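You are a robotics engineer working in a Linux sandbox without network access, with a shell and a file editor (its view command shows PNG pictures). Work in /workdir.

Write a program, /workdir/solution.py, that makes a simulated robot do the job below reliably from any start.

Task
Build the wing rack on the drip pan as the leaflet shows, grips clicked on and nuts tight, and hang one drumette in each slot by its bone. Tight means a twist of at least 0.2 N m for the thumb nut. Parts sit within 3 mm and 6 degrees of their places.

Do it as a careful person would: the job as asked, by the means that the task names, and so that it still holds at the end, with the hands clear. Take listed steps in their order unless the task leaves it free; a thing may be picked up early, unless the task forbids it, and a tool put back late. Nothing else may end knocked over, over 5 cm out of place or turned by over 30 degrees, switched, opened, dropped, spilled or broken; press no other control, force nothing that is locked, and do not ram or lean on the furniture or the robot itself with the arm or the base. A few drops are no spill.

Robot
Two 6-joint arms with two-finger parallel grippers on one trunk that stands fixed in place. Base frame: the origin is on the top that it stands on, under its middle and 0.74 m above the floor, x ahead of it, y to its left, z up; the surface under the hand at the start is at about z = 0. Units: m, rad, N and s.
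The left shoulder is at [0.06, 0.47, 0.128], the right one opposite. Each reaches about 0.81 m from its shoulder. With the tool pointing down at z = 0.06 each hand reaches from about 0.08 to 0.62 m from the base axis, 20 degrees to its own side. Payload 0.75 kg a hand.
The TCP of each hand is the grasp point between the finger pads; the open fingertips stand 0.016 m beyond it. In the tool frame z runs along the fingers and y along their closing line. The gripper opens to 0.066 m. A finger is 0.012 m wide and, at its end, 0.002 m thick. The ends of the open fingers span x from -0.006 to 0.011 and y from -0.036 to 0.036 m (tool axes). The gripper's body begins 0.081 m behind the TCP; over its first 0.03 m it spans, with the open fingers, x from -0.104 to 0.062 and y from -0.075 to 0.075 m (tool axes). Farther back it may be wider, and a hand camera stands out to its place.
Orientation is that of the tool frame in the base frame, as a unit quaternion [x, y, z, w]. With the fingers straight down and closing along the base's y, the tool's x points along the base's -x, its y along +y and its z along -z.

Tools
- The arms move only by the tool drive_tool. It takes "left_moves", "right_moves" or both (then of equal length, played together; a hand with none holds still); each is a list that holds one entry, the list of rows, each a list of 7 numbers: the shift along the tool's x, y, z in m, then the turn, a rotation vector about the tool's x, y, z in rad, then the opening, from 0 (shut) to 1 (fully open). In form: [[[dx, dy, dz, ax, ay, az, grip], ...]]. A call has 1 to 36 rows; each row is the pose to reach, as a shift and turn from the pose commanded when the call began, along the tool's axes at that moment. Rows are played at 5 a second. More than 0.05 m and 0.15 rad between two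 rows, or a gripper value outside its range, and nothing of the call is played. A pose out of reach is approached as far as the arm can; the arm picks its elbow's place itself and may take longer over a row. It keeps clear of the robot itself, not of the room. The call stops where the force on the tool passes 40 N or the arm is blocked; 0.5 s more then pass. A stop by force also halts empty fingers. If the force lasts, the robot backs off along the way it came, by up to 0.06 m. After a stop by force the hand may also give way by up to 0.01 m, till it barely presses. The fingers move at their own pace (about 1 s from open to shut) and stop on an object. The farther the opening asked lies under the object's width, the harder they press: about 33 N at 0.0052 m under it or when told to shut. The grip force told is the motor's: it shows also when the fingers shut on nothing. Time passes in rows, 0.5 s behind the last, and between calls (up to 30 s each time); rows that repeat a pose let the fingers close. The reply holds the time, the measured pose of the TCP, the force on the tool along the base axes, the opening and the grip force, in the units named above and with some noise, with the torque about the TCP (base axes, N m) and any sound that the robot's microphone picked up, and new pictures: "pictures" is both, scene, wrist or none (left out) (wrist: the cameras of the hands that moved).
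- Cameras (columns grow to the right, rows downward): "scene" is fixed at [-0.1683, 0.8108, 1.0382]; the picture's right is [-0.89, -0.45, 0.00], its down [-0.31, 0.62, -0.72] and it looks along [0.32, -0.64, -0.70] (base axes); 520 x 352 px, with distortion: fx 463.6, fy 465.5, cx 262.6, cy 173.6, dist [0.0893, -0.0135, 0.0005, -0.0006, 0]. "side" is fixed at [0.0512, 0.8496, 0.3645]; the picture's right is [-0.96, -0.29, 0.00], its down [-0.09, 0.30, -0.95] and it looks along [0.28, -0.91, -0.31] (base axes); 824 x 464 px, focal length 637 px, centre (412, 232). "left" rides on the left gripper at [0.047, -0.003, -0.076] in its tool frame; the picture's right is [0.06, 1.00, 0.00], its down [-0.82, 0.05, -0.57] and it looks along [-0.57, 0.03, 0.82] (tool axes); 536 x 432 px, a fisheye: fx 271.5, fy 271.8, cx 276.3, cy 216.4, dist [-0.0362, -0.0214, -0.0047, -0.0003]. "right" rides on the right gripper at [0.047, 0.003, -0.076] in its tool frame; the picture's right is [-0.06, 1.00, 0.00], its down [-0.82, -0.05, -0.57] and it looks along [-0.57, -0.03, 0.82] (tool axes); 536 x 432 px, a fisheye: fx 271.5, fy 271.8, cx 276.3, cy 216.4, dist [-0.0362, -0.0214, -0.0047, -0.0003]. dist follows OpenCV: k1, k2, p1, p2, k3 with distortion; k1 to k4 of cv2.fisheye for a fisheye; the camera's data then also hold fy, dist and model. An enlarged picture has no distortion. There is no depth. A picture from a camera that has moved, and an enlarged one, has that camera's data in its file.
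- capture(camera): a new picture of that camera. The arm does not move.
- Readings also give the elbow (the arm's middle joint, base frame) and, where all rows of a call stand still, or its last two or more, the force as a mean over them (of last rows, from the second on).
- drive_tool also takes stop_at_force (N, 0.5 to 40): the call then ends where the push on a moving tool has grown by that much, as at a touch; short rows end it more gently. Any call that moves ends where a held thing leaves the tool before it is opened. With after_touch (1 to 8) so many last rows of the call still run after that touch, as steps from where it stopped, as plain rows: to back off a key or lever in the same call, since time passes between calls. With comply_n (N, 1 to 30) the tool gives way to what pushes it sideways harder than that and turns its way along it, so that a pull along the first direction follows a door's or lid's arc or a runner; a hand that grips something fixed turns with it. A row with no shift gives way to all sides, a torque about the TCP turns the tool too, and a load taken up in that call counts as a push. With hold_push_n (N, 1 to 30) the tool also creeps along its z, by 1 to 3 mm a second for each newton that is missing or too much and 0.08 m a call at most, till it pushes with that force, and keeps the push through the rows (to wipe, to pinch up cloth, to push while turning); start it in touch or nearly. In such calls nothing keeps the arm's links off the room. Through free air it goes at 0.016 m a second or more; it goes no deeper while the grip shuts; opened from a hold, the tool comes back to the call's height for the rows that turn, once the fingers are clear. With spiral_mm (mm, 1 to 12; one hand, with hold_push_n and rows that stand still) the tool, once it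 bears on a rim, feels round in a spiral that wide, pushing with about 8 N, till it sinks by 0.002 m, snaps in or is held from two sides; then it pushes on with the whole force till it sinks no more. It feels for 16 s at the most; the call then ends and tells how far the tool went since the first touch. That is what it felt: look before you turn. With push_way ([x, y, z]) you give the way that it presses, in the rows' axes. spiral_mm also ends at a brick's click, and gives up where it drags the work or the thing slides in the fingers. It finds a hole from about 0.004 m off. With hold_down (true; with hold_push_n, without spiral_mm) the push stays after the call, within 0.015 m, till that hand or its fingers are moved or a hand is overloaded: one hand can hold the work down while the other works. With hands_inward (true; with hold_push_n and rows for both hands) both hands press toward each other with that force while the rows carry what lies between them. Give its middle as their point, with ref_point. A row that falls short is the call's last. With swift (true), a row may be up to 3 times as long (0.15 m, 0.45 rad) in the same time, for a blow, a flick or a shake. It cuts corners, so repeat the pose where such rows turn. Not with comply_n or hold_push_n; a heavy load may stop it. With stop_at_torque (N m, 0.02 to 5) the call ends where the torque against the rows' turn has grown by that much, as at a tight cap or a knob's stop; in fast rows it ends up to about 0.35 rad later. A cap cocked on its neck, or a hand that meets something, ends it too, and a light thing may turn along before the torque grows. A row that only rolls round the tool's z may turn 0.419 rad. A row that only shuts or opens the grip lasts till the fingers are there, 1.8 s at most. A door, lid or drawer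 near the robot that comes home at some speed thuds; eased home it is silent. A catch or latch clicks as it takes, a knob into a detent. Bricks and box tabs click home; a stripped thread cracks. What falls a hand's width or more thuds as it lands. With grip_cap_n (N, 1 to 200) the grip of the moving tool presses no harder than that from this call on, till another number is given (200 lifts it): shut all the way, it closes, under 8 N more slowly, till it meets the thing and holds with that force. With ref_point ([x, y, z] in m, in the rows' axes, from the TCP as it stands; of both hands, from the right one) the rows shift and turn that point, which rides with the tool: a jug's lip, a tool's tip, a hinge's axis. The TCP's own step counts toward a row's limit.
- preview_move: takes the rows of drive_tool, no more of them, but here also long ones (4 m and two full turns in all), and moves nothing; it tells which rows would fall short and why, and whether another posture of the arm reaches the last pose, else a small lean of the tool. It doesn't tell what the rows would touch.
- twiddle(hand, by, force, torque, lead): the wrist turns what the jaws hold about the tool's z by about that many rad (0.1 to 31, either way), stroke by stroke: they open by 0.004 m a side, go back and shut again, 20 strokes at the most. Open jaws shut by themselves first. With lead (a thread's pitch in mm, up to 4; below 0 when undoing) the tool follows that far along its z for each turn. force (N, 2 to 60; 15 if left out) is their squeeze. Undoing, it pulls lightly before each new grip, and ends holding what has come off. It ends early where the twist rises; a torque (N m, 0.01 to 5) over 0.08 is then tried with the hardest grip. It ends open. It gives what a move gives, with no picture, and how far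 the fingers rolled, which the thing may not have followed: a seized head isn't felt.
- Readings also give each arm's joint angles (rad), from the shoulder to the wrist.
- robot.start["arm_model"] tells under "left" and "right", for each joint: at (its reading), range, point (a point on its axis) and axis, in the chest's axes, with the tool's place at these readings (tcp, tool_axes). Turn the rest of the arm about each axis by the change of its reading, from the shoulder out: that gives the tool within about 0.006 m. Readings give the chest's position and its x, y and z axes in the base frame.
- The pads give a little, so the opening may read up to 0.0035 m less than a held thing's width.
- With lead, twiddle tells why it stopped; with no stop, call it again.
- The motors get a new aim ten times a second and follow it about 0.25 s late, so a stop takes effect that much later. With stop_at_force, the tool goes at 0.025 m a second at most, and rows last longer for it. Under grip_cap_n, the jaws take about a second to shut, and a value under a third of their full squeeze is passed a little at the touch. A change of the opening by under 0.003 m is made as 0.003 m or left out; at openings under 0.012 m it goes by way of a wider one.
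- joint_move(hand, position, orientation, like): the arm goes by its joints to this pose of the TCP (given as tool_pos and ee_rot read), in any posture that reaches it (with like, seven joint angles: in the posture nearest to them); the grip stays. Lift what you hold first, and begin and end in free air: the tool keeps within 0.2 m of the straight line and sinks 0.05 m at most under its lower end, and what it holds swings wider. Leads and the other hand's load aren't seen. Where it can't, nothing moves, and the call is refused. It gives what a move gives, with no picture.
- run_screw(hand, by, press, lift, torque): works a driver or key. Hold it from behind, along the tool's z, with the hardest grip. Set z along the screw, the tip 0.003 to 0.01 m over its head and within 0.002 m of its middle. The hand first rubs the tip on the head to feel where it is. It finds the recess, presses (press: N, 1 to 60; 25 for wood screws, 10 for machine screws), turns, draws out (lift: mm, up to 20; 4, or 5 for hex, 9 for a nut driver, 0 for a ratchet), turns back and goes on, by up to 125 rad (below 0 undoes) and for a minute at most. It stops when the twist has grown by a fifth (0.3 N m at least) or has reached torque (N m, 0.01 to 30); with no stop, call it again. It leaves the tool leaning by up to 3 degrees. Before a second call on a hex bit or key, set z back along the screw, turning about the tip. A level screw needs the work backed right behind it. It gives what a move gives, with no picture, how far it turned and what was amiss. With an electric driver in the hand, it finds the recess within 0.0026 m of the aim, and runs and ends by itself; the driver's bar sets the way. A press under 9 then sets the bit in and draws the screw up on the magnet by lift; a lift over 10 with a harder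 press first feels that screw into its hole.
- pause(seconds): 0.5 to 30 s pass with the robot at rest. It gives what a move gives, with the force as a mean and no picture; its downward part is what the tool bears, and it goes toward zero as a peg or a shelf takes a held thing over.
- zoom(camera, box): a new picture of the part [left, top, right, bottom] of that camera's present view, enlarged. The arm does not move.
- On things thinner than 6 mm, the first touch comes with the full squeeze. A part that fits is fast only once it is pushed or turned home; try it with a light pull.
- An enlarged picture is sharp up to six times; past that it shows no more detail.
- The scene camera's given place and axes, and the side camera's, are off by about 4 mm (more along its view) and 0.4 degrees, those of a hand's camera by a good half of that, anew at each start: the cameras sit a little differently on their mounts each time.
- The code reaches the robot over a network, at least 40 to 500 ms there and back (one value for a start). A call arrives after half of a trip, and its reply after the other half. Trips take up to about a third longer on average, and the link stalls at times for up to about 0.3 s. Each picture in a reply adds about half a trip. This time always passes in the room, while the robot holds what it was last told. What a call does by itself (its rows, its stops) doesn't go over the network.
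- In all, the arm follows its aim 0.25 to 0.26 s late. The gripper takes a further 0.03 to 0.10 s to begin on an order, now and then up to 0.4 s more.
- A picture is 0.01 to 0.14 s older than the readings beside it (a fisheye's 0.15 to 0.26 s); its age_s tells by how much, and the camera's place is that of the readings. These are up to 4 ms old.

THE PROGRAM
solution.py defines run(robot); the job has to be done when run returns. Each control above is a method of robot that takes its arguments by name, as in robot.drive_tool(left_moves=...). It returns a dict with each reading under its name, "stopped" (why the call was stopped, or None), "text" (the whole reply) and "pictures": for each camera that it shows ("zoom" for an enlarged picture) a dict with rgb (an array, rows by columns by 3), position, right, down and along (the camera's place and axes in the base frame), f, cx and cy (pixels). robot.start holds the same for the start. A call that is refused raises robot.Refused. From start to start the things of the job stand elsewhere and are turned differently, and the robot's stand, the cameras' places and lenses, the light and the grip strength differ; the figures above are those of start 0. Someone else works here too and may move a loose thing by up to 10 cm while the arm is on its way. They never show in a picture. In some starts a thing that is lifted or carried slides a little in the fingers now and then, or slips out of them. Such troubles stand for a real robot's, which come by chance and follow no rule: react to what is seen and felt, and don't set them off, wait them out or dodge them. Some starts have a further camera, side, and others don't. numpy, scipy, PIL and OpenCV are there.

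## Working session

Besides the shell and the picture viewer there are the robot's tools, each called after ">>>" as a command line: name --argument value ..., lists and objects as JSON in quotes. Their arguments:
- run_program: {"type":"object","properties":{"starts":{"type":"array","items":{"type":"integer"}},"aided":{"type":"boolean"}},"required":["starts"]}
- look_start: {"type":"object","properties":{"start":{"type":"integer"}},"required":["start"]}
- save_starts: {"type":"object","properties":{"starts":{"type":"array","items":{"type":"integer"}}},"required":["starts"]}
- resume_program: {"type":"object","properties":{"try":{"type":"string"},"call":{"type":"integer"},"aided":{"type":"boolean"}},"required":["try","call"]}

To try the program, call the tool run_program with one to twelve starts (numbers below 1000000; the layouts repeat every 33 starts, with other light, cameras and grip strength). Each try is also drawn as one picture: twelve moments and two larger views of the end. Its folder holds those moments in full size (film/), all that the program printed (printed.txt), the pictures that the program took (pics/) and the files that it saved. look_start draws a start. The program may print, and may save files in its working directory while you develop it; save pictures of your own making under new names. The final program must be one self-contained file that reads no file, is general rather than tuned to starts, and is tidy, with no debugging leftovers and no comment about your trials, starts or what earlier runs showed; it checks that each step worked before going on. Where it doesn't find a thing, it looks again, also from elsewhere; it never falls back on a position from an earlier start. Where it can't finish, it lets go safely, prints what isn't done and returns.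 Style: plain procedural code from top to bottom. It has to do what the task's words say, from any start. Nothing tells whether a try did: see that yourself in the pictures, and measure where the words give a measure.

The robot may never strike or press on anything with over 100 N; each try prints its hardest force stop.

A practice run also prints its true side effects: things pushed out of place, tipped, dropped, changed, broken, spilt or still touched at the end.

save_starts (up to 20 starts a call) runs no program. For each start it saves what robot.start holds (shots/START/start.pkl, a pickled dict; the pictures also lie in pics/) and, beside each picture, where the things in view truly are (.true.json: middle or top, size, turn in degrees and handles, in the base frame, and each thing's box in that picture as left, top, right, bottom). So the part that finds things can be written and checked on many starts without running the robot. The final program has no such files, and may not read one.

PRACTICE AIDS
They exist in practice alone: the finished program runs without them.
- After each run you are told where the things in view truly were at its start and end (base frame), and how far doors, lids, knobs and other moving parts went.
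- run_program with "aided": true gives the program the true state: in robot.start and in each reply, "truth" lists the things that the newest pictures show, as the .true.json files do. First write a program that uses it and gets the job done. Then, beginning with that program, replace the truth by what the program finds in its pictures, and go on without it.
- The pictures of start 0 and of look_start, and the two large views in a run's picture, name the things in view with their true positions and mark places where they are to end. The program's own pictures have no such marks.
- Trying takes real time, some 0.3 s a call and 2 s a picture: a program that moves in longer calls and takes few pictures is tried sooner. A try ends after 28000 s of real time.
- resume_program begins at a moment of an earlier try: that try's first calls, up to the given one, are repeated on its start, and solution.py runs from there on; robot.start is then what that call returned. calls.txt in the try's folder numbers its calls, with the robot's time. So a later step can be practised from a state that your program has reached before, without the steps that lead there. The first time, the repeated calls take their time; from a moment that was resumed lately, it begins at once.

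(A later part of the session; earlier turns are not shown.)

```bash
cd /workdir; ls; wc -l src/*; cat build.sh; cat src/10_base.py src/20_shapes.py
```

```text
__pycache__
ba.py
ba1.pkl
build.sh
cal.pkl
cal_007_start0.pkl
cal_007_start4.pkl
cal_b0.pkl
cal_b4.pkl
cam.py
cl.py
dr.py
dv.py
e1.py
e10.py
e11.py
e4.py
e9.py
ed.py
edge.py
explore2.py
explore3.py
explore_head.py
fakebot.py
fv.py
kin.py
ld.py
lg.sh
lgs.sh
mont.py
ms.py
pics
probe.py
runs
shots
sl.py
sm.py
solution.py
src
src_bak1
src_bak2
src_bak3
src_bak4
src_bak5
src_bak6
st.py
st2.py
start0
t1.py
t10.py
t11.py
t12.py
t13.py
t14.py
t15.py
t16.py
t17.py
t18.py
t19.py
t2.py
t20.py
t21.py
t22.py
t23.py
t24.py
t25.py
t26.py
t27.py
t28.py
t29.py
t3.py
t30.py
t31.py
t32.py
t33.py
t4.py
t40.py
t41.py
t42.py
t43.py
t44.py
t45.py
t46.py
t5.py
t50.py
t51.py
t52.py
t53.py
t54.py
t55.py
t56.py
t57.py
t6.py
t60.py
t61.py
t62.py
t63.py
t64.py
t7.py
t70.py
t71.py
t72.py
t73.py
t74.py
t75.py
t76.py
t8.py
t80.py
t81.py
t82.py
t83.py
t84.py
t85.py
t9.py
t90.py
t91.py
t92.py
t93.py
t94.py
t95.py
t96.py
v
x.py
   322 src/10_base.py
   232 src/20_shapes.py
   266 src/30_vision.py
   302 src/40_motion.py
    23 src/45_setup.py
   433 src/50_find.py
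   445 src/60_handle.py
   288 src/70_job.py
    64 src/80_main.py
   117 src/90_dev.py
  2492 total
#!/bin/bash
# build.sh [dev] : joins src into solution.py
cd /workdir
{ for f in src/[0-8]*.py; do cat $f; printf '\n\n'; done; [ "$1" = dev ] && cat src/90_dev.py; [ -n "$2" ] && cat $2; } > solution.py
python -m py_compile solution.py && wc -l solution.py
from functools import lru_cache
from itertools import product

import cv2
import numpy as np
from scipy.spatial import ConvexHull
from scipy.spatial.transform import Rotation

MM = 0.001
DEG = np.pi / 180
UP = np.array([0.0, 0.0, 1.0])
HANDS = ("left", "right")
ALL_ROUND = range(0, 360, 30)
PAD = np.array([0.0, 0.0, 0.006])   # the point in the tool frame about which a held thing may pivot
RANDOM = np.random.default_rng(0)

LINK = {}     # the robot and its latest readings
ARM = {}      # per hand: joint model, calibration, what it was told last
BELIEF = {}   # all estimated poses and offsets, with their joint covariance
THINGS = []   # the estimates that stand for things on the table
FIXTURES = []  # (pose, shape) of what never moves


# ---------------------------------------------------------------- geometry

def unit(v):
    v = np.asarray(v, float)
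    return v / (np.linalg.norm(v, axis=-1, keepdims=True) + 1e-12)


def norm(v):
    return float(np.linalg.norm(v))


def skew(v):
    return np.array([[0, -v[2], v[1]], [v[2], 0, -v[0]], [-v[1], v[0], 0.0]])


def turn(vector):
    return cv2.Rodrigues(np.asarray(vector, float))[0]


def turn_vector(rot):
    return Rotation.from_matrix(rot).as_rotvec()


def spin(angle):
    return turn([0, 0, angle])


def wrap(angle, period=2 * np.pi):
    return (angle + period / 2) % period - period / 2


def ramp(value, zero, one):
    return np.clip((value - zero) / (one - zero), 0, 1)


def bearing(v):
    return float(np.arctan2(v[1], v[0]))


def flat(v):
    return np.array([v[0], v[1], 0.0])


def turn_onto(a, b):
    """The rotation vector of the shortest turn from direction a to direction b."""
    axis = np.cross(a, b)
    return unit(axis) * np.arctan2(norm(axis), np.dot(a, b))


def orthonormal(rot):
    u, _, vt = np.linalg.svd(rot)
    return u @ vt


def compose(a, b):
    return a[0] + a[1] @ b[0], a[1] @ b[1]


def inverse(a):
    return -a[1].T @ a[0], a[1].T


def turned_by(pose, yaw):
    return pose[0], pose[1] @ spin(yaw)


def raised(pose, height):
    return pose[0] + height * UP, pose[1]


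def tilt_of(rot):
    return float(np.arccos(np.clip(rot[2, 2], -1, 1)))


def tilted(toward, tilt):
    return spin(toward) @ turn([0, tilt, 0])


def pointing_down(yaw, pitch=0.0):
    """Tool axes. At yaw 0 the camera side faces -x; a positive pitch swings the fingers away from it."""
    return spin(yaw) @ np.diag([-1.0, 1.0, -1.0]) @ turn([0, -pitch, 0])


def yaw_and_lean(rot):
    lean = turn_onto(-UP, rot[:, 2])
    return bearing(-(turn(-lean) @ rot)[:, 0]), lean


# ---------------------------------------------------------------- kinematics

JOINTS = [0, 1, 3, 4, 5, 6]
WRIST_TO_TCP = 0.2
UPPER_ARM, FOREARM, WRIST_REACH = 0.306, 0.3, 0.599
ELBOW_ROOM = 0.07   # how far outward of its shoulder an elbow may swing: a wall may stand there


def forward(hand, q):
    """Tool position and axes, and each joint's axis and a point on it."""
    model = ARM[hand]["model"]
    rot, shift, axes, points = np.eye(3), np.zeros(3), [], []
    for axis, point, change in zip(model["axis"], model["point"], q - model["at"]):
        axes.append(rot @ axis)
        points.append(rot @ point + shift)
        step = turn(axis * change)
        shift = shift + rot @ (point - step @ point)
        rot = rot @ step
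    return rot @ model["tcp"] + shift, rot @ model["rot"], np.array(axes), np.array(points)


def jacobian(axes, points, about):
    return np.vstack([np.cross(axes, about - points).T, axes.T])


def solve_joints(hand, pose, q):
    for _ in range(40):
        pos, rot, axes, points = forward(hand, q)
        error = np.r_[pose[0] - pos, turn_vector(pose[1] @ rot.T)]
        if np.abs(error).max() < 2e-6:
            break
        jac = jacobian(axes, points, pos)
        step = np.linalg.solve(jac.T @ jac + 1e-6 * np.eye(6), jac.T @ error)
        q = q + step * min(1.0, 0.3 / (np.abs(step).max() + 1e-12))
    return q


def read_pose(hand):
    reading = LINK["reading"]
    return np.array(reading[hand + "_tool_pos"]), Rotation.from_quat(reading[hand + "_ee_rot"]).as_matrix()


def read_joints(hand):
    return solve_joints(hand, read_pose(hand), np.array(LINK["reading"][hand + "_joint angles"])[JOINTS])


def opening(hand):
    return LINK["reading"][hand + "_grip_width"]


def tool_pose(hand):
    """Where the tool truly is, by the readings and the calibration."""
    return forward(hand, read_joints(hand) + ARM[hand]["offsets"]["value"])[:2]


def other(hand):
    return HANDS[hand == "left"]


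def side_of(hand):
    return 1 if hand == "left" else -1


def shoulder(hand):
    return ARM[hand]["model"]["point"][1]


def wrist_of(hand, pose):
    return pose[0] - WRIST_TO_TCP * pose[1][:, 2] - shoulder(hand)


def reach_limits(hand, wrist):
    """The least and greatest level distance from the shoulder for a wrist at this height and bearing."""
    back = min(ELBOW_ROOM / max(-side_of(hand) * unit(flat(wrist))[1], 1e-6), 0.16)
    least = np.sqrt(max(FOREARM ** 2 - (wrist[2] - np.sqrt(UPPER_ARM ** 2 - back ** 2)) ** 2, 0)) - back
    return max(least, 0.125), np.sqrt(max(WRIST_REACH ** 2 - wrist[2] ** 2, 0.02))


def spare_reach(hand, pose):
    wrist = wrist_of(hand, pose)
    least, greatest = reach_limits(hand, wrist)
    return min(norm(wrist[:2]) - least, greatest - norm(wrist[:2]))


def within_reach(hand, pose):
    """The pose, shifted toward or away from the shoulder if the arm needs that."""
    wrist = wrist_of(hand, pose)
    return pose[0] - flat(wrist) + np.clip(norm(wrist[:2]), *reach_limits(hand, wrist)) * unit(flat(wrist)), pose[1]


def roll_of(hand, pose):
    """About how far the wrist has to roll for this pose."""
    return wrap(yaw_and_lean(pose[1])[0] - bearing(wrist_of(hand, pose)))


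def bend_of(hand, pose):
    """The angle between forearm and tool at this pose."""
    wrist = wrist_of(hand, pose)
    span = norm(wrist)
    slope = np.arcsin(wrist[2] / span) - np.arccos(min((FOREARM ** 2 + span ** 2 - UPPER_ARM ** 2) / (2 * FOREARM * span), 1))
    return np.arccos(np.clip((np.cos(slope) * unit(flat(wrist)) + np.sin(slope) * UP) @ pose[1][:, 2], -1, 1))


def can_reach(hand, pose):
    return spare_reach(hand, pose) >= 0 and abs(roll_of(hand, pose)) < 160 * DEG and 20 * DEG < bend_of(hand, pose) < 121 * DEG


# ---------------------------------------------------------------- cameras

def camera_pose(picture):
    axes = np.column_stack([picture["right"], picture["down"], picture["along"]])
    return np.array(picture["position"], float), orthonormal(axes)


def to_pixels(lens, points):
    """Points in the camera's axes to pixels."""
    x, y, z = points[..., 0], points[..., 1], points[..., 2]
    if lens.get("model") == "fisheye":
        radius = np.hypot(x, y) + 1e-9
        angle = np.minimum(np.arctan2(radius, z), 1.35)
        k, square = lens["dist"], angle * angle
        scale = angle * (1 + square * (k[0] + square * (k[1] + square * (k[2] + square * k[3])))) / radius
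    else:
        scale = 1 / np.maximum(z, 1e-4)
    return np.stack([lens["f"] * x * scale + lens["cx"], lens.get("fy", lens["f"]) * y * scale + lens["cy"]], -1)


def to_rays(lens, pixels):
    pixels = np.asarray(pixels, float)
    a = (pixels[..., 0] - lens["cx"]) / lens["f"]
    b = (pixels[..., 1] - lens["cy"]) / lens.get("fy", lens["f"])
    if lens.get("model") != "fisheye":
        return unit(np.stack([a, b, np.ones_like(a)], -1))
    bent, k = np.hypot(a, b) + 1e-9, lens["dist"]
    angle = bent
    for _ in range(10):
        square = np.minimum(angle, 1.35) ** 2
        angle = bent / (1 + square * (k[0] + square * (k[1] + square * (k[2] + square * k[3]))))
    return np.stack([a / bent * np.sin(angle), b / bent * np.sin(angle), np.cos(angle)], -1)


# ---------------------------------------------------------------- what is believed

def new_estimate(sigma, **fields):
    size, count = len(BELIEF["cov"]), len(sigma)
    BELIEF["cov"] = np.pad(BELIEF["cov"], (0, count))
    estimate = dict(fields, index=np.arange(size, size + count))
    BELIEF["estimates"].append(estimate)
    forget(estimate, sigma)
    return estimate


def twists_of(pos, rot):
    """How small changes of a pose, given along the axes rot, move things in the base frame."""
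    return np.block([[rot, skew(pos) @ rot], [np.zeros((3, 3)), rot]])


def forget(estimate, sigma, pivot=(0, 0, 0)):
    """Cut an estimate loose from all others and give it this uncertainty, its turns being about the pivot."""
    index, cov, root = estimate["index"], BELIEF["cov"], twists_of(pivot, np.eye(3)) * sigma
    cov[index, :] = cov[:, index] = 0
    cov[np.ix_(index, index)] = root @ root.T


def loosen(estimate, sigma):
    index = estimate["index"]
    BELIEF["cov"][index, index] += np.square(sigma)


def nudged(value, step):
    if isinstance(value, tuple):
        return value[0] + step[:3], turn(step[3:]) @ value[1]
    return value + step


def spread(xy, z=0.2, yaw=0.0, lean=0.1):
    """Standard deviations of a pose, given in mm and degrees."""
    x, y = np.broadcast_to(xy, 2)
    return np.array([x * MM, y * MM, z * MM, lean * DEG, lean * DEG, max(yaw, 0.01) * DEG])


def new_thing(name, shape):
    THINGS.append(new_estimate(spread(1), name=name, shape=shape, value=None, hand=None, seat=None, plan=None,
                               tried=[], home=None, width=0.0, inspected=False, lost=False, clicked=False, pushed=False))


def named(name):
    return [thing for thing in THINGS if thing["name"] == name]


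def set_thing(thing, pose, sigma, hand=None):
    """Say where a thing is: in the base frame or, with hand, in that tool's frame."""
    thing["value"], thing["hand"] = (np.array(pose[0], float), pose[1]), hand
    forget(thing, sigma, PAD - pose[0] if hand else flat(pose[1] @ thing["shape"]["middle"]))


def pose_of(thing):
    return compose(tool_pose(thing["hand"]), thing["value"]) if thing["hand"] else thing["value"]


def spot_on(thing, x=0.0, y=0.0, z=0.0):
    pos, rot = pose_of(thing)
    return pos + rot @ [x, y, z]


def middle_of(thing):
    return spot_on(thing, *thing["shape"]["middle"])


def heading(thing):
    return bearing(pose_of(thing)[1][:, 0])
# ---------------------------------------------------------------- shapes of the parts
# A shape is a table of edge points and a list of convex solids. Sizes are written in mm.
# Each edge point lies between two faces, its side and its cap; its cue tells how the colour
# changes from the cap outward.

POINT, ALONG, SIDE, CAP, CUE = (slice(k, k + 3) for k in range(0, 15, 3))
RADIUS, KIND, FINE = 15, 16, 17
SHARP, SMOOTH, MARKED = 0, 1, 2   # cue only as an outline; shows only as an outline; cue from any side
ANY, DARKER, BRIGHTER = (0, 0, 0), (-0.4, -0.4, -0.2), (0.4, 0.4, 0.2)
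WARMER, GREENER, LESS_RED = (1.6, 0, -1.0), (0, 0.8, 0.2), (-1.0, 1.0, 0)


def edge_points(points, side, cap, cue=ANY, radius=0.0, kind=SHARP, fine=False):
    side, cap = (unit(np.broadcast_to(normal, np.shape(points))) for normal in (side, cap))
    rest = np.tile([*cue, radius * MM, kind, fine], (len(points), 1))
    return np.hstack([(points - radius * (side + cap)) * MM, unit(np.cross(cap, side)), side, cap, rest])


def line(a, b, side, cap, step, **style):
    a, b = np.array(a, float), np.array(b, float)
    count = max(1, round(norm(b - a) / step))
    return edge_points(a + (np.arange(count)[:, None] + 0.5) / count * (b - a), side, cap, **style)


def outward_and_up(pair, outward):
    return pair[0] * outward + pair[1] * UP


def loop(corners, z, step, side=(1, 0), cap=(0, 1), closed=True, **style):
    """A level polygon, counterclockwise; side and cap are given as (outward, upward)."""
    corners = np.c_[corners, np.full(len(corners), z)]
    pairs = list(zip(corners, np.roll(corners, -1, 0)))[:None if closed else -1]
    return np.vstack([line(a, b, *(outward_and_up(face, unit(np.cross(b - a, UP))) for face in (side, cap)),
                           step, **style) for a, b in pairs])


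def circle(r, z, count, side=(1, 0), cap=(0, 1), **style):
    angles = (np.arange(count) + 0.5) / count * 2 * np.pi
    outward = np.c_[np.cos(angles), np.sin(angles), np.zeros(count)]
    return edge_points(r * outward + z * UP, outward_and_up(side, outward), outward_and_up(cap, outward), **style)


def rectangle(x, y, corner=0.0):
    signs = ((1, -1), (1, 1), (-1, 1), (-1, -1))
    arcs = np.linspace(-np.pi / 2, 0, 5 if corner else 1)
    return [(sx * (x - corner) + corner * np.cos(a + k * np.pi / 2), sy * (y - corner) + corner * np.sin(a + k * np.pi / 2))
            for k, (sx, sy) in enumerate(signs) for a in arcs]


def prism(corners, *heights):
    return np.array([(x, y, z) for x, y in corners for z in heights], float)


def lathe(profile, count=32):
    angles = np.arange(count) / count * 2 * np.pi
    return np.array([(r * np.cos(a), r * np.sin(a), z) for r, z in profile for a in angles])


def body_edges(points, step, sharp=True, **style):
    """The edges of the convex body round these points."""
    hull, rows = ConvexHull(points), []
    for face, others in enumerate(hull.neighbors):
        for other in others[others > face]:
            side, cap = hull.equations[face, :3], hull.equations[other, :3]
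            if side @ cap < 0.99999:
                a, b = points[np.intersect1d(hull.simplices[face], hull.simplices[other])]
                rows.append(line(a, b, side, cap, step, kind=SHARP if sharp and side @ cap < 0.5 else SMOOTH, **style))
    return np.vstack(rows)


def shifted(edges, shift=(0, 0, 0), angle=0.0):
    edges = edges.copy()
    edges[:, :12] = (edges[:, :12].reshape(-1, 4, 3) @ spin(angle).T).reshape(-1, 12)
    edges[:, POINT] += np.array(shift) * MM
    return edges


def both_ends(edges):
    edges = np.vstack(edges)
    return np.vstack([edges, shifted(edges, angle=np.pi)])


def make_shape(edges, bodies=()):
    """bulk holds a few points all over the shape, for judging clearances; corners its outermost ones."""
    edges = np.vstack(edges)
    bodies = [np.array(body) * MM for body in bodies]
    solids = [np.unique(ConvexHull(body).equations.round(7), axis=0) for body in bodies]
    balls = [(body.mean(0), np.linalg.norm(body - body.mean(0), axis=1).max() + MM) for body in bodies]
    points = np.vstack(bodies + [edges[:, POINT]])
    bulk = points[np.unique((points / (5 * MM)).round(), axis=0, return_index=True)[1]]
    return dict(edges=edges, solids=solids, balls=balls, bulk=bulk, size=np.linalg.norm(bulk, axis=1).max(),
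                corners=points[ConvexHull(points).vertices], middle=bulk[:, 2].mean() * UP)


def lowest_of(pose, shape):
    return pose[0][2] + (shape["corners"] @ pose[1][2]).min()


def resting(shape, rot, point):
    """The pose in which a shape, turned so, rests on this point's level with its middle over it."""
    return point - flat(rot @ shape["middle"]) - lowest_of((np.zeros(3), rot), shape) * UP, rot


def square(half):
    return rectangle(half, half)


def box(x, y, z):
    return np.array([(a, b, c) for a in x for b in y for c in z], float)


SOCKET_X, SOCKET_TOP, RIB_Y, RIB_TOP, TAB_TOP, RING_TOP, PAN_FLOOR = 136.0, 38.0, 98.0, 26.5, 15.6, 12.3, 4.0
GRIP_HEIGHT, CUP_HEIGHT, SHOULDER, STUD_TOP, NUT_HEIGHT = 18.0, 28.0, 106.0, 124.0, 17.0
PLATE_TOP, HANDLE_TOP, SLOT_PITCH, SLOT_END, SLOT_SEAT, PLATE_EDGE = 4.0, 20.0, 42.0, 24.0, 29.7, 51.0
KNOB_FOOT, KNOB_TOP, KNUCKLE = 67.5, 84.0, 68.3   # a drumette hangs on the plate at the height of its KNUCKLE
PLATE_FOOT, RACK_TOP = PAN_FLOOR + SHOULDER, PAN_FLOOR + SHOULDER + PLATE_TOP
INWARD, SLOPE_IN, UNDERSIDE = (-1, 0), (-1, 1), (0, -1)


def pan_shape():
    hole = dict(cue=DARKER, kind=MARKED, fine=True)
    socket = np.vstack([loop(square(12.45), SOCKET_TOP, 3), loop(square(9.86), SOCKET_TOP, 3, SLOPE_IN, fine=True),
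                        loop(square(8.3), SOCKET_TOP - 2.4, 3, INWARD, SLOPE_IN, **hole)])
    tab = loop([(36, 88), (36, 108), (-36, 108), (-36, 88)], TAB_TOP, 4, closed=False, cue=WARMER, radius=0.5, kind=SMOOTH)
    rib = np.vstack([loop(rectangle(24, 1), RIB_TOP, 4, (1, 1), fine=True),
                     loop(rectangle(24, 2), RIB_TOP - 1.5, 4, (1, 0), (1, 1), **hole)])
    edges = [loop(rectangle(154.6, 84.5, 14), 19.7, 6, cue=WARMER, radius=1, kind=SMOOTH),
             both_ends([shifted(socket, (SOCKET_X, 0, 0)), tab, shifted(rib, (0, RIB_Y, 0))]),
             circle(28.1, RING_TOP, 40, cue=DARKER, kind=MARKED), circle(25, RING_TOP, 40, SLOPE_IN, fine=True),
             circle(23.5, RING_TOP - 1.5, 40, INWARD, SLOPE_IN, **hole)]
    bodies = [prism(square(12.45), 0, SOCKET_TOP - 3) + (SOCKET_X, 0, 0), box((-35, 35), (84, 107), (12, TAB_TOP - 0.5))]
    return make_shape(edges, [body * (side, side, 1) for body in bodies for side in (1, -1)])


def grip_shape():
    body, cap, seam, rounded = rectangle(31, 9), rectangle(33, 9, 3.3), 10.5, dict(radius=3.1, kind=SMOOTH)
    corners = [line((x, y, 0), (x, y, seam), (x, 0, 0), (0, y, 0), 2, cue=LESS_RED) for x, y in body]
    return make_shape([loop(cap, GRIP_HEIGHT, 2, cue=LESS_RED, **rounded), loop(cap, seam, 2, cap=UNDERSIDE, **rounded),
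                       loop(body, seam, 2), loop(body, 0, 2, cap=UNDERSIDE, cue=LESS_RED), *corners],
                      [prism(rectangle(32, 8), seam + 1, GRIP_HEIGHT - 1), prism(body, 0, seam)])


def flanks(body, step, **style):
    """The outline of a round body's side."""
    edges = body_edges(body, step, **style)
    return edges[edges[:, KIND] == SMOOTH]


def cup_shape():
    wall = lathe([(22.5, 0), (22.5, CUP_HEIGHT)], 48)
    return make_shape([circle(22.5, CUP_HEIGHT, 60), circle(19.55, CUP_HEIGHT, 60, INWARD),
                       circle(22.5, 0, 60, cap=UNDERSIDE), flanks(wall, 3)], [wall])


def post_shape():
    shaft, stud = prism(square(8), 0, SHOULDER), lathe([(3, SHOULDER + 1), (3, STUD_TOP - 1), (2.1, STUD_TOP)], 16)
    corner = line([8, 8, 2], [8, 8, SHOULDER - 2], [1, 0, 0], [0, 1, 0], 3, radius=0.3, kind=SMOOTH)
    return make_shape([loop(square(8), SHOULDER, 1.5), loop(square(8), 0, 1.5, cap=UNDERSIDE),
                       body_edges(stud, 1.5, sharp=False), circle(2.1, STUD_TOP, 16, (1, 1), fine=True)]
                      + [shifted(corner, angle=k * np.pi / 2) for k in range(4)], [shaft, stud])


def nut_shape():
    head, collar = lathe([(13.1, 5.5), (13.1, NUT_HEIGHT)], 24), lathe([(7, 0), (7, 5.5)], 16)
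    hole = dict(cue=DARKER, kind=MARKED, fine=True)
    return make_shape([circle(13.1, NUT_HEIGHT, 48, cue=BRIGHTER), circle(13.1, 5.5, 48, cap=UNDERSIDE, cue=BRIGHTER),
                       flanks(head, 2, cue=BRIGHTER), circle(7, 0, 24, cap=UNDERSIDE), flanks(collar, 2),
                       circle(3.1, NUT_HEIGHT, 20, INWARD, **hole), circle(3.4, 0, 20, INWARD, UNDERSIDE, **hole)],
                      [head, collar])


def plate_shape():
    end, edge, mouth = 149, PLATE_EDGE, PLATE_EDGE - 7
    corners, teeth = [(end, SLOT_END), (end, mouth), (end - 5, edge)], [end]
    for x in (2.5 - np.arange(6)) * SLOT_PITCH:
        corners += [(x + 10.9, edge), (x + 5.9, mouth), (x + 5.9, SLOT_END),
                    (x - 5.9, SLOT_END), (x - 5.9, mouth), (x - 10.9, edge)]
        teeth += [x + 5.9, x - 5.9]
    corners += [(5 - end, edge), (-end, mouth), (-end, -SLOT_END)]
    hole = shifted(circle(4, PLATE_TOP, 20, INWARD, cue=DARKER, kind=MARKED), (SOCKET_X, 0, 0))
    bodies = [prism(rectangle(59.3, 2.4), 0, HANDLE_TOP), prism(rectangle(end, SLOT_END), 0, PLATE_TOP - 1)]
    bodies += [box(pair, (2 - edge, edge - 2), (0, PLATE_TOP - 1)) for pair in np.reshape(teeth + [-end], (-1, 2))]
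    return make_shape([both_ends([loop(corners, PLATE_TOP, 4, closed=False), hole]),
                       loop(rectangle(59.3, 2.4), HANDLE_TOP, 3.3)], bodies)


def drumette_shape(yaw=None):
    """Meat and knuckle are oval, their long axis at this yaw; without one, round."""
    def oval(rings, count):
        sizes = [((a + b) / 2, (a + b) / 2, z) if yaw is None else (a, b, z) for a, b, z in rings]
        return np.vstack([lathe([(1, 1)], count) * size for size in sizes]) @ spin(yaw or 0).T

    meat = oval([(10, 9.5, 0), (15.1, 13.7, 4.2), (17.2, 16, 10), (18.1, 16.8, 20), (16.1, 14.4, 31.5), (11.7, 11, 40.6), (6, 5.6, 48)], 20)
    knob = oval([(4.5, 4.5, KNOB_FOOT), (8.2, 8.3, 69.3), (9, 8.4, 71.3), (10, 8.2, 75), (9.4, 7.7, 80), (6.7, 5.5, 83.2), (2.5, 2, KNOB_TOP)], 24)
    neck = lathe([(4.7, 48), (4.3, KNOB_FOOT)], 16)
    return make_shape([body_edges(meat, 5, sharp=False, cue=GREENER), body_edges(neck, 2.5, sharp=False),
                       body_edges(knob, 1.5, sharp=False)], [meat, neck, knob])


def leaflet_shape():
    """The leaflet on its stand: its outline, its darkest drawing, and the walls behind and beside it."""
    face = np.vstack([loop(rectangle(152.5, 211), 0, 12, cue=DARKER),
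                      shifted(loop(rectangle(27.5, 49.5, 4), 0, 4, cue=BRIGHTER, kind=MARKED), (-107, -98.5, 0))])
    face = shifted(face, (152.5, 0, 0))
    face[:, :12] = (face[:, :12].reshape(-1, 4, 3) @ turn([0, -60 * DEG, 0]).T).reshape(-1, 12)
    stand = np.array([(x, y, z) for x, z in ((0, -3), (153, 262), (200, 262), (200, -3)) for y in (-211, 211)], float)
    return make_shape([shifted(face, (0, 0, 3))], [stand, box((200, 300), (-800, 800), (0, 700)), box((-700, 300), (-790, -690), (0, 700))])


def plain_shape(*bodies):
    """Something that only stands in the way."""
    return make_shape([body_edges(body, 12) for body in bodies], bodies)


@lru_cache(maxsize=None)
def fingers_shape(width):
    """Both fingers in the tool frame, at an opening in whole mm."""
    sections = ((16, (-2.1, 8), 1.5), (-38, (-19, 19), 25), (-60, (-27, 24), 32), (-81, (-22, 26), 36))
    finger = np.vstack([box(xs, (0, thickness), [z]) for z, xs, thickness in sections])
    knuckle = box((0, 26), (5, 30), (-46, -81))
    return plain_shape(*((body + (0, width / 2, 0)) * (1, side, 1) for body in (finger, knuckle) for side in (1, -1)))


HAND_BODY = plain_shape(box((-32, 26), (-76, 76), (-74, -110)), box((-105, -25), (-25, 25), (-90, -150)),
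                        box((20, 63), (-9, 9), (-65, -98)), lathe([(30, -110), (46, -140), (46, -230)], 8))
SHAPES = dict(pan=pan_shape(), grip=grip_shape(), cup=cup_shape(), post=post_shape(), plate=plate_shape(),
              nut=nut_shape(), drumette=drumette_shape(), leaflet=leaflet_shape(),
              board=plain_shape(box((-234, 66), (-54, 54), (-8, 0)), *(prism(square(13), 0, 20) + (x, 0, 0) for x in (-44, 44))),
              rest=plain_shape(box((-150, 150), (-54, 54), (-20, -12)), *(box((x, x + 12), (-44, 44), (-12, -1)) for x in (-90, 78))),
              tray=make_shape([loop(rectangle(107, 68, 15), 11, 5)], [prism(rectangle(109, 70, 15), 0, 4)]))
OVAL_DRUMETTES = [drumette_shape(yaw * DEG) for yaw in range(0, 180, 30)]
PAN_BULK = plain_shape(box((-155, 155), (-85, 85), (0, 20)), box((-36, 36), (-108, 108), (12, 33)))
```

```bash
cd /workdir; cat src/30_vision.py
```

```text
# ---------------------------------------------------------------- fitting shapes to pictures

SHAKE = spread(0.3, 0.4, 0.08, 0.12)   # what the calibrated arm model misses from one pose to the next


def make_view(hand, picture):
    """A picture with what is needed to compare it with the beliefs."""
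    arm = ARM[hand]
    joints = {h: read_joints(h) for h in HANDS}
    joints[hand] = solve_joints(hand, compose(camera_pose(picture), inverse(arm["given_mount"])), joints[hand])
    lens = {key: picture[key] for key in arm["lens"] if key in picture}
    image = cv2.GaussianBlur(picture["rgb"].astype(np.float32), (0, 0), 0.7)
    return dict(hand=hand, lens=lens, image=image, joints=joints, opening={h: opening(h) for h in HANDS})


def locate(estimate, view, hand):
    """An estimate's pose when the view was taken, and a list of (estimate, twists) that move it."""
    if not hand:
        return estimate["value"], [(estimate, twists_of(estimate["value"][0], np.eye(3)))]
    offsets = ARM[hand]["offsets"]
    pos, rot, axes, points = forward(hand, view["joints"][hand] + offsets["value"])
    moves = [(offsets, jacobian(axes, points, np.zeros(3)))]
    if hand == view["hand"] and "shake" in view:
        moves.append((view["shake"], twists_of(pos, np.eye(3))))
        pos, rot = nudged((pos, rot), view["shake"]["value"])
    pose = compose((pos, rot), estimate["value"])
    return pose, moves + [(estimate, twists_of(pose[0], rot))]


def eye(view):
    return locate(ARM[view["hand"]]["mount"], view, view["hand"])[0]


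def project(view, points, camera=None):
    pos, rot = camera or eye(view)
    return to_pixels(view["lens"], (points - pos) @ rot)


def solids_of(thing, pose, shape):
    """A shape's solids in the base frame, as (thing, planes, middle, radius)."""
    found = []
    for planes, (middle, radius) in zip(shape["solids"], shape["balls"]):
        normals = planes[:, :3] @ pose[1].T
        found.append((thing, np.c_[normals, planes[:, 3] - normals @ pose[0]], pose[0] + pose[1] @ middle, radius))
    return found


def blockers(view):
    """The convex solids that may hide something in this view."""
    placed = [(thing, locate(thing, view, thing["hand"])[0], thing["shape"]) for thing in THINGS if thing["value"] is not None]
    for hand in HANDS:
        pose = forward(hand, view["joints"][hand] + ARM[hand]["offsets"]["value"])[:2]
        placed.append((None, pose, fingers_shape(round(view["opening"][hand] / MM))))
        if hand != view["hand"]:
            placed.append((None, pose, HAND_BODY))
    return [solid for one in placed + [(None, *fixture) for fixture in FIXTURES] for solid in solids_of(*one)]


def hidden(points, camera, solids, owner=None):
    result = np.zeros(len(points), bool)
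    if not solids:
        return result
    middles, radii = np.array([solid[2] for solid in solids]) - camera, np.array([solid[3] for solid in solids])
    near = (middles ** 2).sum(1) - (unit(points - camera) @ middles.T).clip(0) ** 2 < radii ** 2
    for k in np.flatnonzero(near.any(0)):
        (thing, planes), some = solids[k][:2], points[near[:, k]]
        outside = some @ planes[:, :3].T + planes[:, 3] + (0.5 * MM if owner and thing is owner else -0.7 * MM)
        rate = (camera - some) @ planes[:, :3].T
        at = -outside / np.where(np.abs(rate) < 1e-12, 1e-12, rate)
        enter = np.where(rate < 0, at, 0).max(1).clip(0, None)
        leave = np.where(rate >= 0, at, 1).min(1).clip(None, 1)
        result[near[:, k]] |= enter < leave
    return result


def in_picture(view, pixels, margin=4):
    height, width = view["image"].shape[:2]
    inside = ((pixels > margin) & (pixels < [width - 1 - margin, height - 1 - margin])).all(-1)
    if view["lens"].get("model") == "fisheye":
        inside &= np.hypot(pixels[..., 0] - view["lens"]["cx"], pixels[..., 1] - view["lens"]["cy"]) < 255
    return inside


def expected_edges(view, thing, solids):
    """The edge points of a thing that should show: its own coordinates, pixels, normals and colour cues."""
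    edges = thing["shape"]["edges"]
    pos, rot = locate(thing, view, thing["hand"])[0]
    camera = eye(view)
    sight = unit((camera[0] - pos) @ rot - edges[:, POINT])
    side, cap = (sight * edges[:, SIDE]).sum(1), (sight * edges[:, CAP]).sum(1)
    outline = side * cap < 0
    shows = np.where(edges[:, KIND] == SMOOTH, outline, np.maximum(side, cap) > 0.05)
    if view["lens"]["f"] < 400:
        shows &= edges[:, FINE] == 0
    edges, outline = edges[shows], outline[shows]
    outward = unit(np.cross(edges[:, ALONG], sight[shows])) * np.sign(cap[shows])[:, None]
    own = edges[:, POINT] + edges[:, [RADIUS]] * outward
    points = own @ rot.T + pos
    pixels = project(view, points, camera)
    along = project(view, points + 1e-4 * edges[:, ALONG] @ rot.T, camera) - pixels
    normals = unit(along[:, ::-1] * [-1, 1])
    away = project(view, points + 1e-4 * outward @ rot.T, camera) - pixels
    normals *= np.sign((away * normals).sum(1))[:, None]
    keep = in_picture(view, pixels) & (np.abs((sight[shows] * edges[:, ALONG]).sum(1)) < 0.97)
    keep[keep] = ~hidden(points[keep], camera[0], solids, thing)
    cues = edges[:, CUE] * (outline | (edges[:, KIND] == MARKED))[:, None]
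    return own[keep], pixels[keep], normals[keep], cues[keep]


def sample(image, pixels):
    pixels = pixels.astype(np.float32)
    return cv2.remap(image, pixels[..., 0], pixels[..., 1], cv2.INTER_LINEAR, borderMode=cv2.BORDER_REPLICATE)


def edge_peaks(view, pixels, normals, cues, span):
    """Strength and exact place of the edges found along each normal, within span pixels."""
    steps = np.arange(-span - 2, span + 3)
    line = pixels[:, None] + steps[None, :, None] * normals[:, None]
    along = (normals[:, ::-1] * [-1, 1])[:, None]
    profile = sum(sample(view["image"], line + k * along) for k in (-2.6, -1.3, 0, 1.3, 2.6)) / 5
    window = np.ones((1, 9), np.uint8)
    level = cv2.dilate(profile, window) + cv2.erode(profile, window) + 24
    slope = (profile[:, 2:] - profile[:, :-2]) / level[:, 1:-1]
    score = np.where(cues.any(1)[:, None], (slope * cues[:, None]).sum(2), np.sqrt((slope ** 2).mean(2)))
    before, here, after = score[:, :-2], score[:, 1:-1], score[:, 2:]
    strength = np.where((here >= before) & (here > after) & (here > 0.012), here / (np.abs(here) + 0.04), 0)
    return strength, steps[2:-2] + np.clip(0.5 * (before - after) / (before - 2 * here + after - 1e-9), -0.5, 0.5)


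def best_shift(slopes, strength, centre, weight):
    """Annealed random search for the step, in standard deviations, that lays most points on edges."""
    count, size = strength.shape
    _, gains, ways = np.linalg.svd(slopes / np.sqrt(count), full_matrices=False)
    used = max(1, min(10, int((gains > 0.4).sum())))
    gains, ways = gains[:used], ways[:used]
    moves, centre = (ways @ slopes.T).astype(np.float32), ways @ centre
    tries = centre + RANDOM.standard_normal((2400, used))
    tries[0] = 0
    width = max(1.0, norm(gains) / 3)
    for width in list(np.geomspace(width, 0.9, int(np.log(width / 0.9) * 4) + 3)) + [0.9]:
        table = np.zeros(strength.shape, np.float32)
        for k in range(-int(2.5 * width), int(2.5 * width) + 1):
            table = np.maximum(table, np.roll(strength, k, 1) * np.float32(np.exp(-0.5 * (k / width) ** 2)))
        table[:, [0, -1]] = 0
        at = np.clip((tries.astype(np.float32) @ moves + size / 2).astype(np.int32), 0, size - 1)
        score = table.ravel()[at + np.arange(count) * size] @ weight - 0.5 * ((tries - centre) ** 2).sum(1)
        best = tries[np.argsort(-score)[:70]]
        scatter = RANDOM.standard_normal((70 * 13, used)) / np.sqrt(4 + used * (gains / width) ** 2)
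        tries = np.vstack([best, np.repeat(best, 13, 0) + scatter * RANDOM.uniform(0.3, 1.5, (70 * 13, 1))])
    return best[0] @ ways


def compare(views, things, solids, columns):
    """For each view and thing: the expected edges, and how far each moves with every estimated number."""
    found = []
    for view, blocking in zip(views, solids):
        camera, camera_moves = locate(ARM[view["hand"]]["mount"], view, view["hand"])
        for number, thing in enumerate(things):
            own, pixels, normals, cues = expected_edges(view, thing, blocking)
            if not len(own):
                continue
            (pos, rot), moves = locate(thing, view, thing["hand"])
            points = own @ rot.T + pos
            rate = np.stack([((project(view, points + 1e-5 * axis, camera) - pixels) * normals).sum(1) * 1e5
                             for axis in np.eye(3)], 1)
            twists = np.zeros((6, len(BELIEF["cov"])))
            for sign, movers in ((1, moves), (-1, camera_moves)):
                for estimate, twist in movers:
                    twists[:, estimate["index"]] += sign * twist
            slopes = np.c_[rate, np.cross(points, rate)] @ twists[:, columns]
            found.append(dict(view=view, number=number, pixels=pixels, normals=normals, cues=cues, slopes=slopes))
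    return found


def match(views, things, need=np.inf):
    """Lay things on the edges in these views. The beliefs change only if each has its needed share of edges found.

    Returns for each thing that share, the number of edge points that should show, and its pose.
    """
    kept = len(BELIEF["estimates"]), len(BELIEF["cov"])
    shakes = {}
    for view in views:
        key = view["hand"], tuple(view["joints"][view["hand"]].round(3))
        view["shake"] = shakes[key] = shakes.get(key) or new_estimate(SHAKE, value=np.zeros(6))
    hands = sorted({view["hand"] for view in views} | {thing["hand"] for thing in things if thing["hand"]})
    active = list(things) + list(shakes.values()) + [ARM[hand][part] for hand in hands for part in ("offsets", "mount")]
    columns = np.concatenate([estimate["index"] for estimate in active])
    before = [estimate["value"] for estimate in active]
    root = np.linalg.cholesky(BELIEF["cov"][np.ix_(columns, columns)])
    shift, information = np.zeros(len(columns)), np.eye(len(columns))
    shares, counts = np.zeros(len(things)), np.zeros(len(things))
    for width in (None, None, 2.0, 1.3, 1.0):
        if width != 1.3:
            solids = [blockers(view) for view in views]
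        found = compare(views, things, solids, columns)
        if not found:
            break
        slopes = np.vstack([item["slopes"] for item in found]) @ root
        number = np.concatenate([np.full(len(item["pixels"]), item["number"]) for item in found])
        reach = np.percentile(np.linalg.norm(slopes, axis=1), 80)
        span = 5 if width else int(np.clip(3 * reach, 6, 70))
        peaks = [edge_peaks(item["view"], item["pixels"], item["normals"], item["cues"], span) for item in found]
        strength, place = (np.vstack(part) for part in zip(*peaks))
        counts = np.bincount(number, minlength=len(things))
        if width is None:
            weight = np.minimum(0.4, 50 / counts[number]).astype(np.float32)
            shift = shift + best_shift(slopes, strength, -shift, weight)
        else:
            step, rows = np.zeros(len(columns)), np.arange(len(slopes))
            for _ in range(3):
                near = strength * np.exp(-0.5 * ((place - (slopes @ step)[:, None]) / width) ** 2)
                pick = near.argmax(1)
                weight = near[rows, pick] * np.minimum(2.0, 150 / counts[number])
                information = np.eye(len(columns)) + slopes.T @ (slopes * weight[:, None])
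                step = np.linalg.solve(information, slopes.T @ (weight * place[rows, pick]) - shift)
            shift = shift + step
            shares = np.bincount(number, near[rows, pick], len(things)) / np.maximum(counts, 25)
        steps = np.split(root @ shift, np.cumsum([len(estimate["index"]) for estimate in active]))
        for estimate, value, step in zip(active, before, steps):
            estimate["value"] = nudged(value, step)
    results = [dict(share=share, count=count, pose=thing["value"]) for thing, share, count in zip(things, shares, counts)]
    for estimate, value in zip(active, before):
        estimate["value"] = value
    if (shares >= need).all():
        gain = np.linalg.solve(root, BELIEF["cov"][columns]).T
        for estimate in BELIEF["estimates"]:
            if estimate["value"] is not None:
                estimate["value"] = nudged(estimate["value"], gain[estimate["index"]] @ shift)
        BELIEF["cov"] = BELIEF["cov"] - gain @ (np.eye(len(columns)) - np.linalg.inv(information)) @ gain.T
    for view in views:
        del view["shake"]
    del BELIEF["estimates"][kept[0]:]
    BELIEF["cov"] = BELIEF["cov"][:kept[1], :kept[1]].copy()
    return results


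def need_of(thing):
    return 0.29 if thing["name"] == "drumette" else 0.38


def fit(views, things, need=None):
    """Tells whether all the things were found where they are believed to be; if so, the beliefs are made exact."""
    needs = np.array([need or need_of(thing) for thing in things])
    return all(result["share"] >= least for result, least in zip(match(views, things, needs), needs))


def fit_best(views, things, guesses, sure=1.0, need=None):
    """Fit with that guess (pose, sigma) for the first thing which shows best. The first guess is the likeliest.

    No more are tried if one of the first two has a sure share of its edges found.
    """
    thing, tried = things[0], []
    for pose, sigma in guesses if len(guesses) > 1 else ():
        set_thing(thing, pose, sigma, thing["hand"])
        result = match(views, things)[0]
        tried.append(dict(result, guess=(result["pose"] if tried else pose, sigma),
                          evidence=(result["share"] - (0.29 if tried else 0.25)) * result["count"]))
        if len(tried) == 2 and max(one["share"] for one in tried) > sure:
            break
    best = max(tried, key=lambda one: (one["share"] > (need or need_of(thing)), one["evidence"]), default=dict(guess=guesses[0]))
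    if tried: note("best", thing["name"], [one is best for one in tried].index(True), "of", len(tried), "first", tried[0]["share"], round(tried[0]["evidence"]), "top", [(k, float(round(tried[k]["share"], 2)), round(tried[k]["evidence"])) for k in np.argsort([-one["evidence"] for one in tried])[:3].tolist()])
    set_thing(thing, *best["guess"], thing["hand"])
    if fit(views, things, need):
        return True
    set_thing(thing, *guesses[0], thing["hand"])
    return False
```

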